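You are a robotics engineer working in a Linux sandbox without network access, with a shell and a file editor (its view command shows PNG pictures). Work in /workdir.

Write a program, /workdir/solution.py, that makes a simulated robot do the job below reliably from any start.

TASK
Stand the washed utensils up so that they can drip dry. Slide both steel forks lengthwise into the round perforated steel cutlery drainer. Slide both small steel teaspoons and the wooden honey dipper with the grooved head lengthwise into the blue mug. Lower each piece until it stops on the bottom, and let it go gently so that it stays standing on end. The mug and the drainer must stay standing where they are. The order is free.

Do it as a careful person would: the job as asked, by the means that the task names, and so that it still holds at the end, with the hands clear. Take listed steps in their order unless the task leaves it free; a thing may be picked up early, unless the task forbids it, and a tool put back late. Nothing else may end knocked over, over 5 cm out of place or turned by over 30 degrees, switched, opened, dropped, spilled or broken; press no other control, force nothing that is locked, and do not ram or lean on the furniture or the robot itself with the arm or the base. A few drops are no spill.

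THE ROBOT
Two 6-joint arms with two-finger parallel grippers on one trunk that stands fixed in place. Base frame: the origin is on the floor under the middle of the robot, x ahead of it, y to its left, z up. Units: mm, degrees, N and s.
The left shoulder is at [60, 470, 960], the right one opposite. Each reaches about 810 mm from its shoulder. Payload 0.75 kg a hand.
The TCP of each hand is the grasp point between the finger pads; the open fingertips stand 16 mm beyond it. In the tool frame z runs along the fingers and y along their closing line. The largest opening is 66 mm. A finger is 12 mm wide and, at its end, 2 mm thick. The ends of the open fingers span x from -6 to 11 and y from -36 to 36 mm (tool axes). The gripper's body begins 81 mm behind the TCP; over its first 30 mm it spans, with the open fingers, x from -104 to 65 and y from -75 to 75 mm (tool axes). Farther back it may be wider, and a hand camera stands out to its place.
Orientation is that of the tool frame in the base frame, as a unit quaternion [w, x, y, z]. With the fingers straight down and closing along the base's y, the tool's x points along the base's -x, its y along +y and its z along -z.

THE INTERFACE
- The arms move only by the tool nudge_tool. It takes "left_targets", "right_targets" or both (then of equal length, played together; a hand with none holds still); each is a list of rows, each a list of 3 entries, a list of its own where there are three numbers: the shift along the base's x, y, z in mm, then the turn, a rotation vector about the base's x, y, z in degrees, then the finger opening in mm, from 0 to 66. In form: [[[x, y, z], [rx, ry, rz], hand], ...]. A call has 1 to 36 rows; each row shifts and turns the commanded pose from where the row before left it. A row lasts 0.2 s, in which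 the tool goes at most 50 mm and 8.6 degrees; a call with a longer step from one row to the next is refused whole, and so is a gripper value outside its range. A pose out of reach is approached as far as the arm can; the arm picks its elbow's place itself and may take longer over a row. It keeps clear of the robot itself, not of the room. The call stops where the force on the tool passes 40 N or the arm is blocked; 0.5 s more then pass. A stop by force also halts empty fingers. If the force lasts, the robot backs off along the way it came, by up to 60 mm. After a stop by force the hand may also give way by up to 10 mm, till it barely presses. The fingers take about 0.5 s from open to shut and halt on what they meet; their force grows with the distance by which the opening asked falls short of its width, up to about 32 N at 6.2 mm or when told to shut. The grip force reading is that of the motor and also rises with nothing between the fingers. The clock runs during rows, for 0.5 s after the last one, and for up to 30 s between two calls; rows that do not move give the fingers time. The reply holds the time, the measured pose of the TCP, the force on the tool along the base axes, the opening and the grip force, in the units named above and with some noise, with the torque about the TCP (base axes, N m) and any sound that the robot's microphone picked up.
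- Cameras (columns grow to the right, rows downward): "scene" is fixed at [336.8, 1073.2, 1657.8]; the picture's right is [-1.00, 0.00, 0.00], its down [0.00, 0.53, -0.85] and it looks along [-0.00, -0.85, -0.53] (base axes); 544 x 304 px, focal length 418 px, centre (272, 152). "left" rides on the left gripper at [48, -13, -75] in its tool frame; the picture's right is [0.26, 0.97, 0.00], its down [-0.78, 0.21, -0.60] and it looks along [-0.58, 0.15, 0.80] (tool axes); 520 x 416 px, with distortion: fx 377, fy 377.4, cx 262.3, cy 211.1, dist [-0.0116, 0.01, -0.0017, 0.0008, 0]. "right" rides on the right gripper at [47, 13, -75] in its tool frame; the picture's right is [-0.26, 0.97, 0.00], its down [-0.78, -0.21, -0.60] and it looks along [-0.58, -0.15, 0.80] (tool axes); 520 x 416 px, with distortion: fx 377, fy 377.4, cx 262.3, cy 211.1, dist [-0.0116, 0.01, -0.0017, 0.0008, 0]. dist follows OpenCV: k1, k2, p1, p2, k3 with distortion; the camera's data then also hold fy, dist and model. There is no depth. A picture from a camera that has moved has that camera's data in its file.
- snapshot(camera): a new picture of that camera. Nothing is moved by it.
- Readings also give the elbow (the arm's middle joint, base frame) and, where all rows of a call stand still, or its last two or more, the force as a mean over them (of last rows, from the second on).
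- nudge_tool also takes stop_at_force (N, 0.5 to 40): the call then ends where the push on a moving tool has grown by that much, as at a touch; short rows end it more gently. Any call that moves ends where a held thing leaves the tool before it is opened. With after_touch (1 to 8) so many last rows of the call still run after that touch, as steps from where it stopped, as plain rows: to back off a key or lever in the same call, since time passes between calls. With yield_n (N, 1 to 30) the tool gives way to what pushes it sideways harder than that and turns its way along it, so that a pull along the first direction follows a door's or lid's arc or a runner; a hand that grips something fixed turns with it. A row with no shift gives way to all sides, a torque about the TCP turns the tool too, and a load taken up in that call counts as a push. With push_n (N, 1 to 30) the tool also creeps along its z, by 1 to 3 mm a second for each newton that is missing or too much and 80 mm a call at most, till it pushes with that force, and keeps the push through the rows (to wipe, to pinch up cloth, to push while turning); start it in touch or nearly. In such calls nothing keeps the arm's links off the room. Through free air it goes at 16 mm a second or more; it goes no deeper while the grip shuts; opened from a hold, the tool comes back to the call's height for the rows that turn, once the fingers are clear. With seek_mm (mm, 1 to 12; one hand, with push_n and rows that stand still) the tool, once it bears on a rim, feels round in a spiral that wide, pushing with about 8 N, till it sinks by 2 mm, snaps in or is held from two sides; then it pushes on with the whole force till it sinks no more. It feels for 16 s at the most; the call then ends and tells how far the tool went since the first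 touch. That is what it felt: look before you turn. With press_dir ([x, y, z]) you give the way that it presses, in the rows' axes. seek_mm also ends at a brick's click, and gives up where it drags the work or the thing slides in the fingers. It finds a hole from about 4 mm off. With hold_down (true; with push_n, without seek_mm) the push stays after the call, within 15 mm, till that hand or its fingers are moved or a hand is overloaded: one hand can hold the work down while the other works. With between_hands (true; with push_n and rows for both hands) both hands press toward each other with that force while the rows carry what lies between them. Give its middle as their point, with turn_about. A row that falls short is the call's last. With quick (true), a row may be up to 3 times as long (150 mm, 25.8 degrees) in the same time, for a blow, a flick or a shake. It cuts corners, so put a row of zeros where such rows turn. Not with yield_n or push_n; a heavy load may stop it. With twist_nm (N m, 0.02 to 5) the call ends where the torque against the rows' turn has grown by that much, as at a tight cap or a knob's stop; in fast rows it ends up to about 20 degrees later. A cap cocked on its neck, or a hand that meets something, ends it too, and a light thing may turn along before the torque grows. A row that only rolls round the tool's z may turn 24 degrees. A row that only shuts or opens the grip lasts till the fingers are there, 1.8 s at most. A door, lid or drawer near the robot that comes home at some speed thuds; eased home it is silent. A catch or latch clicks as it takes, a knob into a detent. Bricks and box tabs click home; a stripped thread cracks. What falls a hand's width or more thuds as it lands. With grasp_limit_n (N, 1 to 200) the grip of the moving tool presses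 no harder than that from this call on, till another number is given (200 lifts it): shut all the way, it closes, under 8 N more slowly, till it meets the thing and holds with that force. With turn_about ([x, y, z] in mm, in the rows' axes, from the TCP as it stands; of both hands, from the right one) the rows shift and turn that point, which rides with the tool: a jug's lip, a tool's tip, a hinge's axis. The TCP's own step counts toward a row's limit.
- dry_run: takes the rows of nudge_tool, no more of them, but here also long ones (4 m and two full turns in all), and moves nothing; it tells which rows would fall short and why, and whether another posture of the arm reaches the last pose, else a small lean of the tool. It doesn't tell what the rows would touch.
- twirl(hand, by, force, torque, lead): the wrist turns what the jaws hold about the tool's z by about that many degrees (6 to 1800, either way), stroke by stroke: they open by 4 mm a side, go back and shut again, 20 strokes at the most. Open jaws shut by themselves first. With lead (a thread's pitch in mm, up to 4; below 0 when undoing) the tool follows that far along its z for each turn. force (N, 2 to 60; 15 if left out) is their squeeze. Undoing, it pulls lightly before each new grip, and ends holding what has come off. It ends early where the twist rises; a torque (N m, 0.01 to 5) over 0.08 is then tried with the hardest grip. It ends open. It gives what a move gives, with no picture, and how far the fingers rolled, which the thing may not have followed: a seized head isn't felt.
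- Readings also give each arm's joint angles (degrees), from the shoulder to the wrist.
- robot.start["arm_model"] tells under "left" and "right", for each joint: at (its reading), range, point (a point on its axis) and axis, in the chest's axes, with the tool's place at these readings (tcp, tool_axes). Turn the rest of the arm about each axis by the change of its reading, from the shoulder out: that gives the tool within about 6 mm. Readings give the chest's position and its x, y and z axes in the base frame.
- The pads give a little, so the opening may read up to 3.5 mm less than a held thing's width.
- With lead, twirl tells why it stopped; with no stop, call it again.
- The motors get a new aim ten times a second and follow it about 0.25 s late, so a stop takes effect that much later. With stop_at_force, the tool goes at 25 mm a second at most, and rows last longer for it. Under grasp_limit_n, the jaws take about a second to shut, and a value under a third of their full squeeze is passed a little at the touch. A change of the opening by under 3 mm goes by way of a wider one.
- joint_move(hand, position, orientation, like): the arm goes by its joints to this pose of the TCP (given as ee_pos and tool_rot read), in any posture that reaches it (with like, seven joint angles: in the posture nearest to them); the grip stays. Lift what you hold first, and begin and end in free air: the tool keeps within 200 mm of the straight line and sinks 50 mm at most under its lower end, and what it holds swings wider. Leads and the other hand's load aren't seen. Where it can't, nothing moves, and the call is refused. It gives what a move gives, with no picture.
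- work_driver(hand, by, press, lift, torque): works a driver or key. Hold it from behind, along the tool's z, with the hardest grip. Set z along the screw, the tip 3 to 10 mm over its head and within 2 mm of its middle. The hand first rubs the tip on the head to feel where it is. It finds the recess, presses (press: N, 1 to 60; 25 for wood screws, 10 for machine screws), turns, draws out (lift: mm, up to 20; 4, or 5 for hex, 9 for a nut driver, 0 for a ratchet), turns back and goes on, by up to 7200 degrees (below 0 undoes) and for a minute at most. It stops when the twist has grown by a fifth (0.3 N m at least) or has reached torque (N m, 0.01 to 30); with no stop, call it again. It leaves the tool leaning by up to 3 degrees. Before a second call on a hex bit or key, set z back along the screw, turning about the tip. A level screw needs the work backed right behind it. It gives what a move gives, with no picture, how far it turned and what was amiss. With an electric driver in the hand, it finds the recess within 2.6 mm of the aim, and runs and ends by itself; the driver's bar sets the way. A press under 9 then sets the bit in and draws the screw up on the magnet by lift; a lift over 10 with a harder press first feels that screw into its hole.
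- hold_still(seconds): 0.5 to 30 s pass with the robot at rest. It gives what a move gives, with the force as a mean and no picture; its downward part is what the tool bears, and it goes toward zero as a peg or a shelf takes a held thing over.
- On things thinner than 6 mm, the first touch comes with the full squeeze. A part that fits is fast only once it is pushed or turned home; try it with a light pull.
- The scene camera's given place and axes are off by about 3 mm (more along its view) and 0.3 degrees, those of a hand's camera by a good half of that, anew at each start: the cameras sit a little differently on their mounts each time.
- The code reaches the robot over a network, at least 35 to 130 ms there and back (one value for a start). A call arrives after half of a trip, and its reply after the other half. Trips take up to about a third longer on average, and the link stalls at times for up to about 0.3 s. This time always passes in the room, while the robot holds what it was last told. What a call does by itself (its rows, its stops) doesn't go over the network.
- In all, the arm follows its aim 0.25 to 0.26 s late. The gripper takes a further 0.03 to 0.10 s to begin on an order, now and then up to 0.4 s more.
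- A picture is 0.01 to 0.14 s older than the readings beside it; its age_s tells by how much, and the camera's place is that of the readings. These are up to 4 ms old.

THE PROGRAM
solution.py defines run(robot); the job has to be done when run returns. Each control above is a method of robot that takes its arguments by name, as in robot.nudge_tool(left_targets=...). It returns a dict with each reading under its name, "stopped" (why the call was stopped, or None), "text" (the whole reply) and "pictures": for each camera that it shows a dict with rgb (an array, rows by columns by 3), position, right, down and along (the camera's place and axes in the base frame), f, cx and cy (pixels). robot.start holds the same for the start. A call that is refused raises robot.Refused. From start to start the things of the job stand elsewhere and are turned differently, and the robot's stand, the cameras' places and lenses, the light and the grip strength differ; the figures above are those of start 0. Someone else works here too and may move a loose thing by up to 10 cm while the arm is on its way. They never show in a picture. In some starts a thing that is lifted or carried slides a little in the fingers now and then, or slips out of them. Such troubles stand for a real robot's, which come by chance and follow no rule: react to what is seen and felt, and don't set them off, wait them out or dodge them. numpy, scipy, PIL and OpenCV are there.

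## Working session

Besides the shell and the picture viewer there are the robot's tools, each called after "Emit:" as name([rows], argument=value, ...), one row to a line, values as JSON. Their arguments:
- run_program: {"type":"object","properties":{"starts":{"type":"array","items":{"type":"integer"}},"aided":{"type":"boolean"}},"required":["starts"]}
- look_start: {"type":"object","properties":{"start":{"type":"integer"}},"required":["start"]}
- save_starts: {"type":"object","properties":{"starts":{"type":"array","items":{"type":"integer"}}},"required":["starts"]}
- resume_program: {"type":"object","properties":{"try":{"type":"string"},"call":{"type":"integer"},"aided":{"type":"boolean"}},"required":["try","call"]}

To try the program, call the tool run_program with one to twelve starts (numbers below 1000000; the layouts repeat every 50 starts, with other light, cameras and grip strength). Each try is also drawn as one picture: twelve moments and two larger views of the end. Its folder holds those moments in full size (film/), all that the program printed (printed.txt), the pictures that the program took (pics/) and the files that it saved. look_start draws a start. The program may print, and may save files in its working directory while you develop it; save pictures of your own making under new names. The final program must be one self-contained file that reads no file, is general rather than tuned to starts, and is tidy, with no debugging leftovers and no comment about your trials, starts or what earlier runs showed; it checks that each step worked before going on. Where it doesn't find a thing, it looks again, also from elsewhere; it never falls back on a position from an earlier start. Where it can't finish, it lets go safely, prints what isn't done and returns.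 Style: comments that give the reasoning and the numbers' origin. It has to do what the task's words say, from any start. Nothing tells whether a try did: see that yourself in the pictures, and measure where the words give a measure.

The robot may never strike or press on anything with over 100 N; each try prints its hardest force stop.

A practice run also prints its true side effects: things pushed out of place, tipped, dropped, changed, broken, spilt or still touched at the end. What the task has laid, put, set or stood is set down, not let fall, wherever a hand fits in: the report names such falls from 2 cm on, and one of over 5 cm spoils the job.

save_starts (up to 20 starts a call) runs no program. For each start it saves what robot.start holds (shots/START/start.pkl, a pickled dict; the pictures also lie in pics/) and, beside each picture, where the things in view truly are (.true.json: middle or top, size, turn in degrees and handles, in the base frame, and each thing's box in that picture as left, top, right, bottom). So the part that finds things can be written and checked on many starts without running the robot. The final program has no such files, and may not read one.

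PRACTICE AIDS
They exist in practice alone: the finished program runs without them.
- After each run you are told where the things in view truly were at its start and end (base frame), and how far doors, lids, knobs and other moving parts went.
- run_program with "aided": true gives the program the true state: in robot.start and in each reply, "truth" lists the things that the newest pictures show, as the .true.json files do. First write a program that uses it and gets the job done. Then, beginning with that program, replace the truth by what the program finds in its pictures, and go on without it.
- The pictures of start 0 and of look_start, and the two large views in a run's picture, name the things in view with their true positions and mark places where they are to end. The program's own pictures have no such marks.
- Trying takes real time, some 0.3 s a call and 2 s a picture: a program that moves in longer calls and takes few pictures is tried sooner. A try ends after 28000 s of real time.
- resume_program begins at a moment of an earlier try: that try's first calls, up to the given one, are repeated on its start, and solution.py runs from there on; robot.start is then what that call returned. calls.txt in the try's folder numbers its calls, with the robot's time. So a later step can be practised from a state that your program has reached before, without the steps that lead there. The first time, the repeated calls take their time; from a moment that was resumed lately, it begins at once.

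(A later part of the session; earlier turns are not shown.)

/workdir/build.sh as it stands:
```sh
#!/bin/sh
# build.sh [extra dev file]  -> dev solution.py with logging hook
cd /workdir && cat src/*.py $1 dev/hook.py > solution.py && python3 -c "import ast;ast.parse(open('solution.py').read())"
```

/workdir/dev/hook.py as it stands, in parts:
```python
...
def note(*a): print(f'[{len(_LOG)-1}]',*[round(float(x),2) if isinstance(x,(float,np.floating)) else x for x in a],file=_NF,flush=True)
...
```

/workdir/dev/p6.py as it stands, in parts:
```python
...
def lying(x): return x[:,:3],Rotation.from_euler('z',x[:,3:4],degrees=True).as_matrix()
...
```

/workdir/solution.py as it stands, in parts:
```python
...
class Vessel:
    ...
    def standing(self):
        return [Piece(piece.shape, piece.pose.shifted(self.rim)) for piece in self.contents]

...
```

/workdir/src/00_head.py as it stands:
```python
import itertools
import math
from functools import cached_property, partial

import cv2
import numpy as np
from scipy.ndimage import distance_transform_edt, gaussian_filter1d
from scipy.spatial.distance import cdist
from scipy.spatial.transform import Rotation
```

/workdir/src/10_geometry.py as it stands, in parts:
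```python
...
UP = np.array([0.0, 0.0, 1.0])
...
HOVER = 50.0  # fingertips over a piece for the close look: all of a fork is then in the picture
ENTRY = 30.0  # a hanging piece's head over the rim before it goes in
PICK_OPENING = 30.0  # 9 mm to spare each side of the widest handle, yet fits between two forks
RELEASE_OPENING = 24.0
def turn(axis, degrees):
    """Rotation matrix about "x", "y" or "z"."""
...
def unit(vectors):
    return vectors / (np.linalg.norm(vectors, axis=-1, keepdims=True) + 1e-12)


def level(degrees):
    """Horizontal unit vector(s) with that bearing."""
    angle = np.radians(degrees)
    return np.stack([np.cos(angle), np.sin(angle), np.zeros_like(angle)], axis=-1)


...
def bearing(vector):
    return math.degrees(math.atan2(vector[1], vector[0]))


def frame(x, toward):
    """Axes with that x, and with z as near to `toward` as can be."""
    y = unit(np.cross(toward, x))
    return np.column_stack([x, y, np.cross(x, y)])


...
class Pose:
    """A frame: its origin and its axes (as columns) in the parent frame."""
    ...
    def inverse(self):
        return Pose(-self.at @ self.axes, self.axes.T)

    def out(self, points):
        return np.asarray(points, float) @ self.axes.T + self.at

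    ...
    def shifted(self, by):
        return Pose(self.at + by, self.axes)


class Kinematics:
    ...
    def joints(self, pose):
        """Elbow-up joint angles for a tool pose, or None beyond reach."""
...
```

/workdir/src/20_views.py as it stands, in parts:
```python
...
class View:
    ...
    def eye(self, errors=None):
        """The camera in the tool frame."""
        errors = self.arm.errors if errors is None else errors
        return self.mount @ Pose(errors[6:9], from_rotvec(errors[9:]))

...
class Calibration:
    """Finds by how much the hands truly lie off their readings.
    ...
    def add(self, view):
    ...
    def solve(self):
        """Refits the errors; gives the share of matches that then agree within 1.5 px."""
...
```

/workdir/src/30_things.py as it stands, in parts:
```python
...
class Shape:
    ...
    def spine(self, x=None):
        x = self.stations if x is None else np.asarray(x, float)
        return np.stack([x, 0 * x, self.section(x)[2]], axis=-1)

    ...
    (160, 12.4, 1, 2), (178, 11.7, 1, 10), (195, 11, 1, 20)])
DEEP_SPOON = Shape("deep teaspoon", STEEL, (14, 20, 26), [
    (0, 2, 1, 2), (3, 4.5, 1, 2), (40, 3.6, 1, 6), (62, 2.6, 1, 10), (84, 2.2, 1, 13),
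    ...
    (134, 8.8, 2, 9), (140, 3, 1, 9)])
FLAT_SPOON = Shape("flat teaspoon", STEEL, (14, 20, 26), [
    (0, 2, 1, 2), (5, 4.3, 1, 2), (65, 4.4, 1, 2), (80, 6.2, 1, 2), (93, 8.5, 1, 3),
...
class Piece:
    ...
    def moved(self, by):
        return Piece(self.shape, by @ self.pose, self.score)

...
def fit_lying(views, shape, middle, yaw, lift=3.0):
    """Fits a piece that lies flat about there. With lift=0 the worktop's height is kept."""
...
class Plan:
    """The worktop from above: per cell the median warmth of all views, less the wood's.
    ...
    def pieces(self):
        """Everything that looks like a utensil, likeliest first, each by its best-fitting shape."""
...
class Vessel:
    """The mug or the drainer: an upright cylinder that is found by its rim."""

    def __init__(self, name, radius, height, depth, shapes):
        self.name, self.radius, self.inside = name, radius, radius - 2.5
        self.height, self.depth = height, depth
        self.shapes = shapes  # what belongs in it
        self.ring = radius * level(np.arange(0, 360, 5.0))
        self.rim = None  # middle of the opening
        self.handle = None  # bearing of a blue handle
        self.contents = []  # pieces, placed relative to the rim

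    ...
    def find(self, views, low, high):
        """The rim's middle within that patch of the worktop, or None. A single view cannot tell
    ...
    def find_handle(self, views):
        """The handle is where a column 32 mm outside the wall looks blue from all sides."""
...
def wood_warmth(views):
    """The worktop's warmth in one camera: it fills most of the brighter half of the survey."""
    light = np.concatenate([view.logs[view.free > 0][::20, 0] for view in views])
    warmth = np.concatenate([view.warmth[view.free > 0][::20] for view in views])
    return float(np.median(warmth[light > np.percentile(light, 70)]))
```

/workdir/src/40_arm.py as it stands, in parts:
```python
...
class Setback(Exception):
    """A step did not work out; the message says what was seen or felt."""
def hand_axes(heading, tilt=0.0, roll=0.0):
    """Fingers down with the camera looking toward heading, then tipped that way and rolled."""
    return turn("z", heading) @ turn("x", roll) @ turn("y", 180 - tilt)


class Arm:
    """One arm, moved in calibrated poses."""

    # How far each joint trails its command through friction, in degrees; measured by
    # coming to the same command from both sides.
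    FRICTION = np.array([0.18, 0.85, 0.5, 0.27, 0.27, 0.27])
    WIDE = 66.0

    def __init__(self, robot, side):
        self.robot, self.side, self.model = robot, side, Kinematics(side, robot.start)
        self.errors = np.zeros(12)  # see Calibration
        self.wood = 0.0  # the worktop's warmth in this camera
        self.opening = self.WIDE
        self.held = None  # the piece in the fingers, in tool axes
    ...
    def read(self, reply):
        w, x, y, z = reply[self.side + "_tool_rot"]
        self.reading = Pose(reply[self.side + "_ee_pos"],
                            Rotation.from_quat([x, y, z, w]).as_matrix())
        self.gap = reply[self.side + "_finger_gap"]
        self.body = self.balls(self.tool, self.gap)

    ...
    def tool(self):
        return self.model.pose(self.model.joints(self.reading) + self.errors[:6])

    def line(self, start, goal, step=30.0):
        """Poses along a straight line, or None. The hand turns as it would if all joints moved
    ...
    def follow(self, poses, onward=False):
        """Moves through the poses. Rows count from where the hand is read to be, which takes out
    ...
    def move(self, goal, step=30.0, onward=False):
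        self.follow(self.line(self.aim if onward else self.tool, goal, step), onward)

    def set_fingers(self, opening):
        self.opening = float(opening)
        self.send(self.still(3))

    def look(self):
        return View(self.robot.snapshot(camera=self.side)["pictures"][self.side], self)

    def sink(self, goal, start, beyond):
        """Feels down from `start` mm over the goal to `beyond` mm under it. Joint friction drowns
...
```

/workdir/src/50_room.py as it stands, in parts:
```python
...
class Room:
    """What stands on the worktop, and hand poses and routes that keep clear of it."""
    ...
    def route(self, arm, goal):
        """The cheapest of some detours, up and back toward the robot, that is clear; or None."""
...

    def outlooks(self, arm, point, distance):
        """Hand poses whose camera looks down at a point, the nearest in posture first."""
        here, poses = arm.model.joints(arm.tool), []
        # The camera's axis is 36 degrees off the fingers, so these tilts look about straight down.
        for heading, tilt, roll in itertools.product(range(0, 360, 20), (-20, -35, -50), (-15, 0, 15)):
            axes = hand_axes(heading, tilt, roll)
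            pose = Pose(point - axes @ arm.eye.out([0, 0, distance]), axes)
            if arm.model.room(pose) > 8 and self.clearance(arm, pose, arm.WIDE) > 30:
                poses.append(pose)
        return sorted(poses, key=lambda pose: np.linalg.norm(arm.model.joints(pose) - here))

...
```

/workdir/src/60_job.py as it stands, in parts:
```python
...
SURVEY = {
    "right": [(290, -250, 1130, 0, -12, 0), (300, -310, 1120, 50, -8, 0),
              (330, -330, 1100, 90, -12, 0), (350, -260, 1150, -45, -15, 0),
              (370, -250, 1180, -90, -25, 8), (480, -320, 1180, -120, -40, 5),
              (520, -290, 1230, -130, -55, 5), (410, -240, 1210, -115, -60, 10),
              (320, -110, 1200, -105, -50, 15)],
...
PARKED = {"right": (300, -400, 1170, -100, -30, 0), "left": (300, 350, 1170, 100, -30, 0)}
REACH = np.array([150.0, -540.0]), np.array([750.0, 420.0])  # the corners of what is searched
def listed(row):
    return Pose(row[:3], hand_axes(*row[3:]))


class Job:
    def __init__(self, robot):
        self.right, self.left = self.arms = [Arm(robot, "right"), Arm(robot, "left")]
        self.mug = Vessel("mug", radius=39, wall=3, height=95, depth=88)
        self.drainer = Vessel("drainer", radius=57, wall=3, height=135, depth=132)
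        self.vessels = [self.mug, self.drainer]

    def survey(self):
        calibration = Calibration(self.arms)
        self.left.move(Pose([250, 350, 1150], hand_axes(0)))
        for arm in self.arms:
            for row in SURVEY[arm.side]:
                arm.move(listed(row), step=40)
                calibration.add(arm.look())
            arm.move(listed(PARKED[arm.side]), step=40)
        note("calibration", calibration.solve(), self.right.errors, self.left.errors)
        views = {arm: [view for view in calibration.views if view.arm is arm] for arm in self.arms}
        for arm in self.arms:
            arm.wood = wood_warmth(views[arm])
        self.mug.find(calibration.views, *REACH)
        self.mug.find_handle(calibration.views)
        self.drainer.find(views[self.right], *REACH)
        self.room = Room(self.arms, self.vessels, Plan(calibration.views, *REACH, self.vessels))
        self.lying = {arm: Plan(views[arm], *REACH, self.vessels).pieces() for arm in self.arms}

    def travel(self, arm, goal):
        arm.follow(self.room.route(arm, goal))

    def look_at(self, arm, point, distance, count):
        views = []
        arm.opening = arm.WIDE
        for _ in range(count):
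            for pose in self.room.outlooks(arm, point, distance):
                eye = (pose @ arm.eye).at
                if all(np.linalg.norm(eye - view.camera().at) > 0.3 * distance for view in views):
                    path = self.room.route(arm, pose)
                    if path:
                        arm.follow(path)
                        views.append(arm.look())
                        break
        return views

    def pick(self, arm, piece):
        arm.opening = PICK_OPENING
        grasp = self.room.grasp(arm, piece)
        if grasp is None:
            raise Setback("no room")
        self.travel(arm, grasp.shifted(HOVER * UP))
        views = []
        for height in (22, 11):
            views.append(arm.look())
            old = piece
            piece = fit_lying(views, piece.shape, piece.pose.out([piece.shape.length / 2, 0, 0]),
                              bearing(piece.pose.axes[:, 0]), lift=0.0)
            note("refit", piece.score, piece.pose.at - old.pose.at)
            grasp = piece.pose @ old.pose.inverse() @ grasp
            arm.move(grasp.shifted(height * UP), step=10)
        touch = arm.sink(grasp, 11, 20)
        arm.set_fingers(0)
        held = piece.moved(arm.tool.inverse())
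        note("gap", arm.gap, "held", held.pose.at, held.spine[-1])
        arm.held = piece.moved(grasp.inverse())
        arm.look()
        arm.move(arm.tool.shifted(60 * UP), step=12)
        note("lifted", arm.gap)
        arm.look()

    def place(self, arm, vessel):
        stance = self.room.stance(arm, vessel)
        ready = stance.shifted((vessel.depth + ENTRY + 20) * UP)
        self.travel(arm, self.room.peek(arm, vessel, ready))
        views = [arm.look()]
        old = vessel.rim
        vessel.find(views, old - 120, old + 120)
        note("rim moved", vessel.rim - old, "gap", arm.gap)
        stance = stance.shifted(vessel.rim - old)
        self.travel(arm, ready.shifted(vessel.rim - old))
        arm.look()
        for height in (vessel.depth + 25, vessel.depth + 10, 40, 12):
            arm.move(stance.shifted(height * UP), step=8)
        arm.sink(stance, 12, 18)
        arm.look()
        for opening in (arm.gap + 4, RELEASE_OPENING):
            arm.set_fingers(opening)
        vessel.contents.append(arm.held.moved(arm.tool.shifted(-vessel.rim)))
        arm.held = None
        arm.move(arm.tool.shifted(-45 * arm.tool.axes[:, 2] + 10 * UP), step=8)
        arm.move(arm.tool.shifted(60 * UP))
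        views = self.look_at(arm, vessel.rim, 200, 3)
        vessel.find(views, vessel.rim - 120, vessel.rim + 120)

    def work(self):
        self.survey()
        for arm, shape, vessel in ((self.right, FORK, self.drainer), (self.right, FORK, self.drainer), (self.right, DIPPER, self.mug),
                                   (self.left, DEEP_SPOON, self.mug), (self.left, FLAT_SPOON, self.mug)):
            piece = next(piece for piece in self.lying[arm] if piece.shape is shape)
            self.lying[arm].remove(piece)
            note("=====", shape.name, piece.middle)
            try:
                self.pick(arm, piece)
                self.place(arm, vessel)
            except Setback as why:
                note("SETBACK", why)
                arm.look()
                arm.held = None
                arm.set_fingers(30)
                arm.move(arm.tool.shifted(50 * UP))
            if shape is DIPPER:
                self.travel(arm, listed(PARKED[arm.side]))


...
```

View /workdir/v/a.png

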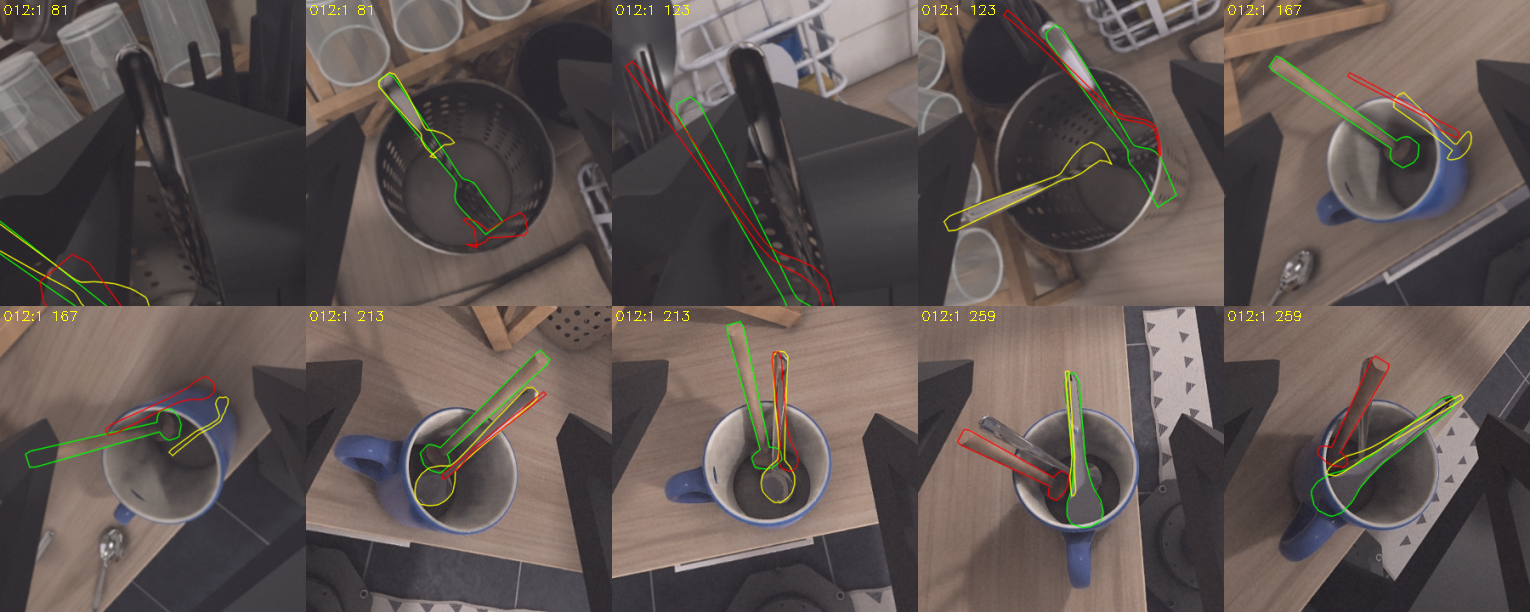

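```bash
cd /workdir && python3 - <<'E'
s=open('src/50_room.py').read()
a=s.index('    def outlooks')
s=s[:a]+'''    def outlooks(self, arm, point, offset):
        """Hand poses with the camera at that offset from a point and looking about at it, the
        nearest in posture first."""
        here, poses = arm.model.joints(arm.tool), []
        for heading, tip, swing in itertools.product(range(0, 360, 15), (0, -10, 10), (0, -10, 10)):
            # The rows of `frame` are reordered so that its first axis becomes the line of sight.
            axes = frame(-unit(offset), level(heading))[:, [1, 2, 0]] @ turn("x", tip) @ turn("y", swing)
            pose = Pose(point + offset, axes) @ arm.eye.inverse()
            if arm.model.room(pose) > 8:
                cost = np.linalg.norm(arm.model.joints(pose) - here) + 3 * (abs(tip) + abs(swing))
                poses.append((cost, pose))
        return (pose for _, pose in sorted(poses, key=lambda entry: entry[0])
                if self.clearance(arm, pose, arm.WIDE) > 25)

    def peeks(self, arm, vessel, ready):
        """Poses from which a loaded hand sees the rim, the nearest to `ready` first. Shut fingers
        leave only the picture's top third free, so the rim goes 0.4 focal lengths over the middle."""
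        there, poses = arm.model.joints(ready), []
        distance = 120 + 3.2 * vessel.radius
        for heading, tilt in itertools.product(range(0, 360, 15), (-30, -40, -50, -60)):
            axes = hand_axes(heading, tilt)
            pose = Pose(vessel.rim - axes @ arm.eye.out([0, -0.4 * distance, distance]), axes)
            if arm.model.room(pose) > 6 and self.clearance(arm, pose, arm.gap) > 20:
                poses.append(pose)
        return sorted(poses, key=lambda pose: np.linalg.norm(arm.model.joints(pose) - there))

    def stance(self, arm, vessel):
        """The hand pose that has the held piece as it is to stand; or None.

        The head is on the bottom and the handle's flat back just short of the far rim, square
        to it, so the piece neither falls nor rolls when let go. The straight way down to there is
        clear of the wall and of the pieces already standing."""
        held, stances = arm.held, []
        tip, balls = held.spine[-1], held.balls()
        in_hand = frame(unit(held.spine[0] - tip), np.array([0.0, 0.0, 1.0]))
        others = np.vstack([piece.balls() for piece in vessel.contents] + [[500, 0, 0, 0]])
        for heading, lean in itertools.product(range(-120, 121, 10), range(10, 33, 2)):
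            axes = turn("z", heading) @ turn("y", lean) @ frame(UP, level(0)) @ in_hand.T
            body = (balls[:, :3] - tip) @ axes.T - vessel.depth * UP
            run = body[np.abs(body[:, 2]).argmin()] @ level(heading)
            # Coming down, each part passes everything that is above its final place.
            over = np.maximum(body[:, None, 2] - others[:, 2], 0)
            for askew in (0, -8, 8, -16, 16):
                foot = (vessel.inside - 3) * level(heading + askew) - run * level(heading)
                flat = body[:, :2] + foot[:2]
                wall = (vessel.inside - np.linalg.norm(flat, axis=1) - balls[:, 3])
                wall = wall[body[:, 2] < 30 - vessel.depth].min()
                apart = (np.hypot(cdist(flat, others[:, :2]), over) - others[:, 3] - balls[:, 3:]).min()
                cost = ((max(0, 0.35 * vessel.inside - wall) / 3) ** 2 + (max(0, 8 - apart) / 4) ** 2
                        + (askew / 12) ** 2 + lean / 10)
                pose = Pose(vessel.rim - vessel.depth * UP + foot - axes @ tip, axes)
                stances.append((cost, pose, (heading, askew, lean, foot, wall, apart)))
        best, least = None, math.inf
        for cost, pose, told in sorted(stances, key=lambda stance: stance[0]):
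            if cost >= least:
                break
            way = [pose.shifted(z * UP) for z in (0, 30, vessel.depth + ENTRY)]
            way.append(pose.shifted(-40 * pose.axes[:, 2]))
            room = min(map(arm.model.room, way))
            if room < 6:
                continue
            clearance = min(self.clearance(arm, step, RELEASE_OPENING, vessel) for step in way)
            cost += (max(0, 14 - clearance) / 5) ** 2 + (max(0, 25 - room) / 12) ** 2
            if cost < least:
                best, least, said = pose, cost, told + (clearance, room)
        note("stance", *(said if best else ["none"]))
        return best
'''
open('src/50_room.py','w').write(s)
s=open('src/60_job.py').read()
a=s.index('class Job:')
s=s[:a]+'''class Job:
    ATTEMPTS = 14  # five pieces, and nine more tries for those that were moved or slipped

    def __init__(self, robot):
        self.right, self.left = self.arms = [Arm(robot, "right"), Arm(robot, "left")]
        self.drainer = Vessel("drainer", 57, 135, 132, ["fork", "fork"])
        self.mug = Vessel("mug", 38, 95, 88, ["teaspoon", "teaspoon", "honey dipper"])
        self.vessels = [self.drainer, self.mug]
        self.room = None
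        self.lying = {}  # per arm, the pieces that its camera found
        self.failed = []  # pieces at the places where an attempt came to nothing

    def travel(self, arm, goals):
        """Goes to the first of the poses to which there is a clear way."""
        for goal in itertools.islice(goals, 6):
            path = self.room.route(arm, goal)
            if path:
                return arm.follow(path)
        raise Setback(f"no clear way for the {arm.side} arm")

    def park(self, arm):
        parked = listed(PARKED[arm.side])
        if np.linalg.norm(arm.tool.at - parked.at) > 40:
            self.travel(arm, [parked])

    def sweep(self, arm):
        views = []
        arm.opening = arm.WIDE
        for row in SURVEY[arm.side]:
            path = self.room.route(arm, listed(row)) if self.room else arm.line(arm.tool, listed(row))
            if path:
                arm.follow(path)
                views.append(arm.look())
        return views

    def survey(self):
        calibration, views = Calibration(self.arms), {}
        self.left.move(Pose([250, 350, 1150], hand_axes(0)))
        for arm in self.arms:
            views[arm] = self.sweep(arm)
            arm.move(listed(PARKED[arm.side]))
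            for view in views[arm]:
                calibration.add(view)
            arm.wood = wood_warmth(views[arm])
        note("calibration", calibration.solve(), self.right.errors, self.left.errors)
        self.mug.rim = self.mug.find(calibration.views, *REACH)
        self.mug.find_handle(calibration.views)
        self.drainer.rim = self.drainer.find(views[self.right], *REACH)
        self.room = Room(self.arms, self.vessels, Plan(calibration.views, *REACH, self.vessels))
        self.lying = {arm: Plan(views[arm], *REACH, self.vessels).pieces() for arm in self.arms}

    def search(self, arm):
        self.park(self.left if arm is self.right else self.right)
        self.lying[arm] = Plan(self.sweep(arm), *REACH, self.vessels).pieces()
        note("found", [(piece.shape.name, round(piece.score, 2), piece.middle) for piece in self.lying[arm]])

    def inspect(self, arm, vessel):
        """Looks into a vessel from three sides, for its rim and for how the pieces stand."""
        views = []
        arm.opening = arm.WIDE
        toward = bearing(arm.model.shoulder - vessel.rim)
        for turned in (0, 120, 240):
            offset = (80 + 3 * vessel.radius) * UP + 1.1 * vessel.radius * level(toward + turned)
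            try:
                self.travel(arm, self.room.outlooks(arm, vessel.rim, offset))
                views.append(arm.look())
            except Setback as why:
                note("inspect", why)
        rim = vessel.find(views, vessel.rim - 120, vessel.rim + 120) if views else None
        if rim is None:
            raise Setback(f"the {vessel.name} is not to be seen")
        vessel.rim, vessel.seen_by = rim, arm
        note("inspected", vessel.name, len(views), [piece.middle for piece in vessel.contents])

    def pick(self, arm, piece, grasp):
        arm.opening = PICK_OPENING
        self.travel(arm, [grasp.shifted(HOVER * UP)])
        for height in (22, 11):
            old = piece
            piece = fit_lying([arm.look()], piece.shape, piece.pose.out([piece.shape.length / 2, 0, 0]),
                              bearing(piece.pose.axes[:, 0]), lift=0.0)
            note("refit", piece.score, piece.pose.at - old.pose.at)
            if piece.score < 0.22:
                raise Setback(f"the {piece.shape.name} is no longer where it was seen")
            grasp = piece.pose @ old.pose.inverse() @ grasp
            arm.move(grasp.shifted(height * UP), step=10)
        arm.sink(grasp, 11, 20)
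        arm.set_fingers(0)
        note("gap", arm.gap)
        if arm.gap < 0.8:
            raise Setback("the fingers shut on nothing")
        arm.held = piece.moved(grasp.inverse())
        arm.look()
        arm.move(arm.tool.shifted(60 * UP), step=12)
        note("lifted", arm.gap)
        arm.look()

    def place(self, arm, vessel):
        stance = self.room.stance(arm, vessel)
        ready = stance.shifted((vessel.depth + ENTRY + 20) * UP)
        self.travel(arm, self.room.peeks(arm, vessel, ready))
        rim = vessel.find([arm.look()], vessel.rim - 120, vessel.rim + 120)
        note("peek", None if rim is None else rim - vessel.rim, "gap", arm.gap)
        self.travel(arm, [ready])
        arm.look()
        for height in np.append(vessel.depth + np.array([30, 18, 8, -4, -20]), [45, 25, 12]):
            arm.move(stance.shifted(height * UP), step=6)
            note("down", height, arm.tool.out(arm.held.spine[-1]) - arm.aim.out(arm.held.spine[-1]))
        arm.sink(stance, 12, 18)
        arm.look()
        for opening in (arm.gap + 4, RELEASE_OPENING):
            arm.set_fingers(opening)
        vessel.contents.append(arm.held.moved(arm.tool.shifted(-vessel.rim)))
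        arm.held = None
        arm.move(arm.tool.shifted(-45 * arm.tool.axes[:, 2] + 10 * UP), step=8)
        arm.move(arm.tool.shifted(60 * UP))

    def missing(self):
        return [(name, vessel) for vessel in self.vessels for name in (
            Counter(vessel.wanted) - Counter(piece.shape.name for piece in vessel.contents)).elements()]

    def choose(self):
        choices = []
        for order, (name, vessel) in enumerate(self.missing()):
            for arm in self.arms[:1 if vessel is self.drainer else 2]:
                for piece in self.lying[arm]:
                    if piece.shape.name == name:
                        cost = (10 * sum(map(piece.overlaps, self.failed)) + order - piece.score
                                + np.linalg.norm(piece.middle - arm.model.shoulder) / 1000)
                        choices.append((cost, arm, piece, vessel))
        for _, arm, piece, vessel in sorted(choices, key=lambda choice: choice[0]):
            self.park(self.left if arm is self.right else self.right)
            if vessel.seen_by is not arm:
                self.inspect(arm, vessel)
            grasp = self.room.grasp(arm, piece)
            if grasp:
                return arm, piece, grasp, vessel
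        raise Setback("nothing left to take")

    def work(self):
        self.survey()
        for _ in range(9):
            if not self.missing():
                break
            arm, piece, grasp, vessel = self.choose()
            self.lying[arm].remove(piece)
            self.failed.append(piece)
            note("=====", piece.shape.name, arm.side, piece.middle, piece.score)
            try:
                self.pick(arm, piece, grasp)
                self.place(arm, vessel)
                self.inspect(arm, vessel)
            except Setback as why:
                note("SETBACK", why, arm.gap)
                print(why)
                arm.look()
                arm.held = None
                arm.set_fingers(30)
                arm.move(arm.tool.shifted(40 * UP))
                self.search(arm)


def run(robot):
    Job(robot).work()
'''
open('src/60_job.py','w').write(s)
s=open('src/30_things.py').read()
s=s.replace('"deep teaspoon"','"teaspoon"').replace('"flat teaspoon"','"teaspoon"').replace("depth, shapes):","depth, wanted):").replace("self.shapes = shapes  # what belongs in it","self.wanted = wanted  # names of the pieces that belong in it")
s=s.replace("        self.handle = None  #","        self.seen_by = None  # the arm whose camera measured the rim last\n        self.handle = None  #")
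open('src/30_things.py','w').write(s)
s=open('src/40_arm.py').read()
s=s.replace("[0.18, 0.85, 0.5, 0.27, 0.27, 0.27]","[0.15, 0.95, 0.43, 0.18, 0.23, 0.2]")
open('src/40_arm.py','w').write(s)
s=open('src/00_head.py').read()
s=s.replace("import math\n","import math\nfrom collections import Counter\n")
open('src/00_head.py','w').write(s)
E
./build.sh
```

```text
(no output)
```

Emit:
run_program(starts=[5,6,7,10], aided=true)

```text
start 5: the program crashed; ended at 90 s after 57 calls; force stops 0; side effects: fork is still touched; picture: runs/013_start5/film.png
truly, at the start (base frame, mm): fork middle [351.0, -206.0, 911.0], turned 87.0 degrees; fork middle [405.0, -230.0, 911.0], turned -90.0 degrees; teaspoon middle [337.0, 238.0, 907.0], turned 93.0 degrees; small spoon middle [409.0, 284.0, 902.0], turned 0.0 degrees; honey dipper middle [469.0, -178.0, 909.0], turned 0.0 degrees; mug middle [372.0, -16.0, 947.0], turned -2.0 degrees; black plate middle [519.0, 71.0, 1168.0], turned -80.0 degrees; drinking glass middle [555.0, -3.0, 1034.0], turned -89.0 degrees; cutlery drainer middle [569.0, -144.0, 967.0], turned 170.0 degrees; drinking glass middle [591.0, 163.0, 1034.0], turned -10.0 degrees; deep bowl middle [620.0, 88.0, 1158.0], turned -77.0 degrees; drinking glass middle [623.0, 9.0, 1034.0], turned -69.0 degrees; dish cloth middle [617.0, -264.0, 910.0], its own corners [[516.0, -220.0, 903.0], [524.0, -318.0, 912.0], [714.0, -280.0, 919.0], [712.0, -234.0, 903.0]], 39% lying open; bamboo dish rack middle [651.0, 94.0, 1021.0], turned -80.0 degrees; drinking glass middle [692.0, 21.0, 1034.0], turned -51.0 degrees; utensil pot middle [709.0, -88.0, 963.0], turned -90.0 degrees
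truly, at the end (base frame, mm): fork middle [351.0, -204.0, 969.0], turned 87.0 degrees; fork middle [405.0, -230.0, 911.0], turned -90.0 degrees; teaspoon middle [337.0, 238.0, 907.0], turned 93.0 degrees; mug top [354.0, -15.0, 907.0], turned -2.0 degrees; small spoon middle [409.0, 284.0, 902.0], turned 0.0 degrees; honey dipper middle [469.0, -178.0, 909.0], turned 0.0 degrees; cutlery drainer middle [569.0, -144.0, 967.0], turned 170.0 degrees; mug middle [372.0, -16.0, 947.0], turned -2.0 degrees; dish cloth middle [617.0, -264.0, 910.0], its own corners [[516.0, -220.0, 903.0], [524.0, -318.0, 912.0], [714.0, -280.0, 919.0], [712.0, -234.0, 903.0]], 39% lying open; drinking glass middle [555.0, -3.0, 1034.0], turned -89.0 degrees; black plate middle [519.0, 71.0, 1168.0], turned -80.0 degrees; white soup plate middle [566.0, -595.0, 845.0], turned -90.0 degrees; sponge middle [755.0, -214.0, 962.0]; deep bowl middle [620.0, 88.0, 1158.0], turned -77.0 degrees; steel basin middle [565.0, -592.0, 794.0], turned -90.0 degrees; wire caddy middle [784.0, -200.0, 982.0], turned -90.0 degrees
truly, parts that move: tap spout turns from -15 (shut) to 50 (open) degrees: 0 at the start, 0 to 0 on the way, 0 at the end
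Traceback (most recent call last):
  File "solution.py", line 1145, in run
    try: _run(_Rec(robot))
         ~~~~^^^^^^^^^^^^^
  File "solution.py", line 1126, in run
    Job(robot).work()
    ~~~~~~~~~~~~~~~^^
  File "solution.py", line 1113, in work
    self.place(arm, vessel)
    ~~~~~~~~~~^^^^^^^^^^^^^
  File "solution.py", line 1063, in place
    self.travel(arm, self.room.peeks(arm, vessel, ready))
                     ~~~~~~~~~~~~~~~^^^^^^^^^^^^^^^^^^^^
  File "solution.py", line 895, in peeks
    return sorted(poses, key=lambda pose: np.linalg.norm(arm.model.joints(pose) - there))
  File "solution.py", line 895, in <lambda>
    return sorted(poses, key=lambda pose: np.linalg.norm(arm.model.joints(pose) - there))
                                                         ~~~~~~~~~~~~~~~~~~~~~~~^~~~~~~
TypeError: unsupported operand type(s) for -: 'float' and 'NoneType'

start 6: the program ran to its end; ended at 417 s after 301 calls; force stops 0; side effects: none; picture: runs/013_start6/film.png
truly, at the start (base frame, mm): fork middle [289.0, -336.0, 911.0], turned -83.0 degrees; fork middle [355.0, -330.0, 911.0], turned -90.0 degrees; teaspoon middle [279.0, 157.0, 907.0], turned 88.0 degrees; small spoon middle [359.0, 184.0, 902.0], turned 0.0 degrees; honey dipper middle [419.0, -278.0, 909.0], turned 0.0 degrees; black plate middle [469.0, -29.0, 1168.0], turned -80.0 degrees; mug middle [347.0, -127.0, 947.0], turned 83.0 degrees; drinking glass middle [505.0, -103.0, 1034.0], turned -89.0 degrees; drinking glass middle [541.0, 63.0, 1034.0], turned -10.0 degrees; cutlery drainer middle [560.0, -229.0, 967.0], turned -72.0 degrees; deep bowl middle [570.0, -12.0, 1158.0], turned -77.0 degrees; dish cloth middle [567.0, -364.0, 910.0], its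 own corners [[466.0, -320.0, 903.0], [474.0, -417.0, 912.0], [664.0, -380.0, 919.0], [662.0, -334.0, 903.0]], 39% lying open; drinking glass middle [573.0, -91.0, 1034.0], turned -69.0 degrees; bamboo dish rack middle [601.0, -6.0, 1021.0], turned -80.0 degrees; nylon fork middle [650.0, -214.0, 998.0], turned -21.0 degrees; flowered plate middle [617.0, -3.0, 1183.0], turned -77.0 degrees
truly, at the end (base frame, mm): fork middle [613.0, -134.0, 989.0], turned -114.0 degrees; fork middle [558.0, -212.0, 984.0], turned -112.0 degrees; teaspoon middle [340.0, -165.0, 970.0], turned 113.0 degrees; mug top [345.0, -145.0, 907.0], turned 84.0 degrees; small spoon middle [369.0, -164.0, 975.0], turned 47.0 degrees; honey dipper middle [372.0, -136.0, 984.0], turned 53.0 degrees; mug middle [347.0, -127.0, 947.0], turned 84.0 degrees; black plate middle [469.0, -29.0, 1168.0], turned -80.0 degrees; drinking glass middle [505.0, -103.0, 1034.0], turned -89.0 degrees; drinking glass middle [573.0, -91.0, 1034.0], turned -69.0 degrees; deep bowl middle [570.0, -12.0, 1158.0], turned -77.0 degrees; cutlery drainer middle [566.0, -227.0, 967.0], turned -67.0 degrees; bamboo dish rack middle [601.0, -6.0, 1021.0], turned -80.0 degrees; flowered plate middle [617.0, -3.0, 1183.0], turned -77.0 degrees; drinking glass middle [642.0, -78.0, 1034.0], turned -50.0 degrees; nylon fork middle [650.0, -214.0, 998.0], turned -21.0 degrees
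the honey dipper is no longer where it was seen

start 7: the program crashed; ended at 136 s after 101 calls; force stops 0; side effects: fork is still touched; picture: runs/013_start7/film.png
truly, at the start (base frame, mm): fork middle [345.0, -280.0, 911.0], turned -90.0 degrees; cutlery drainer top [610.0, -178.0, 903.0], turned -90.0 degrees; fork middle [399.0, -295.0, 911.0], turned -89.0 degrees; teaspoon middle [335.0, 223.0, 907.0], turned 78.0 degrees; small spoon middle [409.0, 234.0, 902.0], turned 0.0 degrees; honey dipper middle [469.0, -228.0, 909.0], turned 0.0 degrees; mug middle [376.0, -88.0, 947.0], turned -128.0 degrees; black plate middle [519.0, 21.0, 1168.0], turned -80.0 degrees; drinking glass middle [555.0, -53.0, 1034.0], turned -89.0 degrees; cutlery drainer middle [610.0, -179.0, 967.0], turned -72.0 degrees; drinking glass middle [591.0, 113.0, 1034.0], turned -10.0 degrees; dish cloth middle [617.0, -314.0, 910.0], its own corners [[516.0, -270.0, 903.0], [524.0, -367.0, 912.0], [714.0, -330.0, 919.0], [712.0, -284.0, 903.0]], 39% lying open; deep bowl middle [620.0, 38.0, 1158.0], turned -77.0 degrees; drinking glass middle [623.0, -41.0, 1034.0], turned -69.0 degrees; nylon fork middle [700.0, -164.0, 998.0], turned -21.0 degrees; bamboo dish rack middle [651.0, 44.0, 1021.0], turned -80.0 degrees
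truly, at the end (base frame, mm): fork middle [610.0, -159.0, 988.0], turned -128.0 degrees; fork middle [399.0, -295.0, 972.0], turned -90.0 degrees; teaspoon middle [335.0, 223.0, 907.0], turned 78.0 degrees; mug top [387.0, -74.0, 907.0], turned -128.0 degrees; small spoon middle [409.0, 234.0, 902.0], turned 0.0 degrees; honey dipper middle [469.0, -228.0, 909.0], turned 0.0 degrees; mug middle [376.0, -88.0, 947.0], turned -128.0 degrees; cutlery drainer middle [613.0, -181.0, 967.0], turned -71.0 degrees; drinking glass middle [555.0, -53.0, 1034.0], turned -89.0 degrees; dish cloth middle [617.0, -314.0, 910.0], its own corners [[516.0, -270.0, 903.0], [524.0, -367.0, 912.0], [714.0, -330.0, 919.0], [712.0, -284.0, 903.0]], 39% lying open; drinking glass middle [623.0, -41.0, 1034.0], turned -69.0 degrees; nylon fork middle [700.0, -164.0, 998.0], turned -21.0 degrees; utensil pot middle [709.0, -138.0, 963.0], turned -90.0 degrees; black plate middle [519.0, 21.0, 1168.0], turned -80.0 degrees; drinking glass middle [692.0, -28.0, 1034.0], turned -51.0 degrees; sponge middle [755.0, -264.0, 962.0]
Traceback (most recent call last):
  File "solution.py", line 1145, in run
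    try: _run(_Rec(robot))
         ~~~~^^^^^^^^^^^^^
  File "solution.py", line 1126, in run
    Job(robot).work()
    ~~~~~~~~~~~~~~~^^
  File "solution.py", line 1113, in work
    self.place(arm, vessel)
    ~~~~~~~~~~^^^^^^^^^^^^^
  File "solution.py", line 1063, in place
    self.travel(arm, self.room.peeks(arm, vessel, ready))
                     ~~~~~~~~~~~~~~~^^^^^^^^^^^^^^^^^^^^
  File "solution.py", line 895, in peeks
    return sorted(poses, key=lambda pose: np.linalg.norm(arm.model.joints(pose) - there))
  File "solution.py", line 895, in <lambda>
    return sorted(poses, key=lambda pose: np.linalg.norm(arm.model.joints(pose) - there))
                                                         ~~~~~~~~~~~~~~~~~~~~~~~^~~~~~~
TypeError: unsupported operand type(s) for -: 'float' and 'NoneType'

start 10: the program crashed; ended at 411 s after 285 calls; force stops 1, the hardest at 40 N; side effects: none; picture: runs/013_start10/film.png
truly, at the start (base frame, mm): fork middle [286.0, -327.0, 911.0], turned -78.0 degrees; fork middle [355.0, -330.0, 911.0], turned -90.0 degrees; teaspoon middle [263.0, 141.0, 907.0], turned -91.0 degrees; small spoon middle [359.0, 184.0, 902.0], turned 0.0 degrees; honey dipper middle [419.0, -278.0, 909.0], turned 0.0 degrees; mug middle [305.0, -137.0, 947.0], turned 20.0 degrees; cutlery drainer middle [560.0, -229.0, 967.0], turned -72.0 degrees; dish cloth middle [567.0, -364.0, 910.0], its own corners [[466.0, -320.0, 903.0], [474.0, -418.0, 912.0], [664.0, -380.0, 919.0], [662.0, -334.0, 903.0]], 39% lying open; drinking glass middle [505.0, -103.0, 1034.0], turned -89.0 degrees; nylon fork middle [649.0, -214.0, 998.0], turned -21.0 degrees; black plate middle [469.0, -29.0, 1168.0], turned -80.0 degrees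; utensil pot middle [659.0, -188.0, 963.0], turned -90.0 degrees; deep nylon spoon middle [687.0, -198.0, 1021.0], turned -61.0 degrees; sponge middle [705.0, -314.0, 962.0]; drinking glass middle [642.0, -79.0, 1034.0], turned -51.0 degrees; deep bowl middle [570.0, -12.0, 1158.0], turned -77.0 degrees
truly, at the end (base frame, mm): fork middle [570.0, -238.0, 983.0], turned 171.0 degrees; fork middle [579.0, -219.0, 987.0], turned 151.0 degrees; teaspoon middle [306.0, -153.0, 970.0], turned 126.0 degrees; mug top [288.0, -143.0, 907.0], turned 20.0 degrees; small spoon middle [280.0, -172.0, 975.0], turned -6.0 degrees; honey dipper middle [308.0, -136.0, 977.0], turned -98.0 degrees; mug middle [305.0, -137.0, 947.0], turned 20.0 degrees; black plate middle [468.0, -36.0, 1168.0], turned -79.0 degrees; drinking glass middle [506.0, -109.0, 1034.0], turned -88.0 degrees; deep bowl middle [570.0, -16.0, 1158.0], turned -76.0 degrees; cutlery drainer middle [561.0, -229.0, 967.0], turned -72.0 degrees; bamboo dish rack middle [600.0, -10.0, 1021.0], turned -79.0 degrees; flowered plate middle [617.0, -7.0, 1183.0], turned -76.0 degrees; drinking glass middle [643.0, -82.0, 1034.0], turned -49.0 degrees; nylon fork middle [660.0, -209.0, 994.0], turned 2.0 degrees; utensil pot middle [659.0, -188.0, 963.0], turned -90.0 degrees
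the right arm was stopped: stopped in row 8 (right hand): the force on the tool passed its limit at 40 N (the readings are from after the stop); the commanded pose is now the measured one
Traceback (most recent call last):
  File "solution.py", line 1145, in run
    try: _run(_Rec(robot))
         ~~~~^^^^^^^^^^^^^
  File "solution.py", line 1126, in run
    Job(robot).work()
    ~~~~~~~~~~~~~~~^^
  File "solution.py", line 1107, in work
    arm, piece, grasp, vessel = self.choose()
                                ~~~~~~~~~~~^^
  File "solution.py", line 1100, in choose
    raise Setback("nothing left to take")
<run_path>.Setback: nothing left to take
```

```bash
cd /workdir && for s in 6 10; do echo S$s; grep -v "refit\|down\|lifted" runs/013_start$s/notes.txt | sed '/teaspoon/,$d' | cut -c1-170; done; grep -h stance runs/013_start{5,7}/notes.txt
```

```text
S6
[39] calibration 0.44 [ 0.6 -0.3  0.2 -0.7 -2.1 -1.4  0.1  2.6 -0.   0.1  0.1  0. ] [-0.4  0.1 -0.1  0.1 -0.2  4.6  0.4  0.8 -0.2  0.1  0.1  0.1]
[39] rim mug [ 349.4 -143.2  997.1] [0.57, 0.2, 0.19]
[39] rim drainer [ 564.7 -224.8 1035.5] [0.54, 0.23, 0.0]
[41] inspect no clear way for the right arm
[41] inspect no clear way for the right arm
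[41] rim drainer [ 564.5 -225.2 1035.5] [0.5, 0.17, 0.18]
[41] inspected drainer 1 []
[41] grasp fork 20 0 0 37.93
[41] ===== fork right [ 293.4 -336.3  906.6] 0.46
[52] sink [11.8  9.3  6.7  4.1  2.6  2.7  2.8] [ 2.5 -1.   2.8]
[54] gap 10.8
[57] stance 60 8 30 [-20.2 -20.6   0. ] 20.75 473.0 -1.8 29.38
[59] rim drainer [ 562.  -225.8 1035.5] [0.36, 0.23, 0.17]
[59] peek [-2.5 -0.6  0. ] gap 10.8
[71] sink [16.7 16.7 16.4] [ 0.7 -1.3 16.4]
[79] inspect no clear way for the right arm
[79] inspect no clear way for the right arm
[79] rim drainer [ 564.4 -225.3 1035.5] [0.48, 0.18, 0.16]
[79] inspected drainer 1 [array([  7. ,  24.2, -33.6])]
[79] grasp fork 30 0 -8 15.08
[79] ===== fork right [ 359.6 -329.4  907.3] 0.45
[89] sink [11.5  8.8  6.   4.4  4.3  4.2] [1.  0.4 4.2]
[91] gap 10.0
[94] stance 70 16 30 [-23.5 -23.2   0. ] 16.11 0.83 -2.47 30.99
[96] rim drainer [ 562.4 -226.1 1035.5] [0.37, 0.23, 0.19]
[96] peek [-2.  -0.8  0. ] gap 10.0
[116] sink [14.  10.1  8.   4.8  3.2  0.6 -2.4 -2.8 -4.8 -4.9 -5.1] [ 0.3 -1.6 -5.1]
[124] inspect no clear way for the right arm
[124] inspect no clear way for the right arm
[124] rim drainer [ 567.  -223.7 1035.5] [0.48, 0.22, 0.2]
[124] inspected drainer 1 [array([  7. ,  24.2, -33.6]), array([ -5.3,  25.8, -54.3])]
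[127] inspect no clear way for the left arm
[127] inspect no clear way for the left arm
[127] rim mug [ 349.4 -142.8  997.1] [0.51, 0.21, 0.15]
[127] inspected mug 1 []
S10
[39] calibration 0.52 [-1.4 -0.4 -0.   5.   0.4  2.5 -0.   0.9 -1.9  0.1  0.   0. ] [-0.1 -0.3  0.2 -0.4  1.3  1.9 -0.9 -1.5 -0.4  0.1  0.1  0.1]
[39] rim mug [ 285.4 -138.9  998.6] [0.6, 0.0, 0.26]
[39] rim drainer [ 557.4 -222.8 1037.5] [0.58, 0.22, 0.17]
[41] inspect no clear way for the right arm
[41] inspect no clear way for the right arm
[41] rim drainer [ 557.4 -223.1 1037.5] [0.53, 0.16, 0.17]
[41] inspected drainer 1 []
[41] grasp fork 20 0 4 14.92
[41] ===== fork right [ 284.1 -325.9  909. ] 0.49
[52] sink [11.   8.5  6.1  3.8  1.3  0.5  0.5] [ 0.3 -0.4  0.5]
[54] gap 10.6
[57] stance -10 -16 30 [-31.6  -8.8   0. ] 15.76 435.74 0.68 31.45
[60] rim drainer [ 557.9 -222.4 1037.5] [0.43, 0.0, 0.17]
[60] peek [0.5 0.8 0. ] gap 10.6
[73] sink [9.9 8.8 8.2 7.9] [-0.5  0.7  7.9]
[81] inspect no clear way for the right arm
[81] inspect no clear way for the right arm
[81] rim drainer [ 557.4 -222.5 1037.5] [0.53, 0.13, 0.15]
[81] inspected drainer 1 [array([ 17.7, -16.7, -43.2])]
[81] grasp fork 20 0 0 30.93
[81] ===== fork right [ 352.5 -327.1  909.9] 0.44
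[94] sink [11.6  8.2  5.8  2.9  0.5 -1.  -1.  -1. ] [-0.5 -0.9 -1. ]
[96] gap 10.6
[99] stance 0 16 30 [-29.4  14.2   0. ] 15.44 3.01 0.57 23.03
[102] rim drainer [ 557.7 -222.1 1037.5] [0.43, 0.0, 0.17]
[102] peek [0.3 0.4 0. ] gap 10.6
[111] SETBACK the right arm was stopped: stopped in row 8 (right hand): the force on the tool passed its limit at 40 N (the readings are from after the stop); the command
[57] stance 50 16 30 [-29.8 -13.4   0. ] 15.44 469.19 0.57 12.11
[57] stance 50 16 30 [-29.8 -13.4   0. ] 15.44 469.19 -4.93 16.48
[101] stance 40 -16 26 [ -2.6 -20.7   0. ] 24.88 4.84 -4.9 6.16
```

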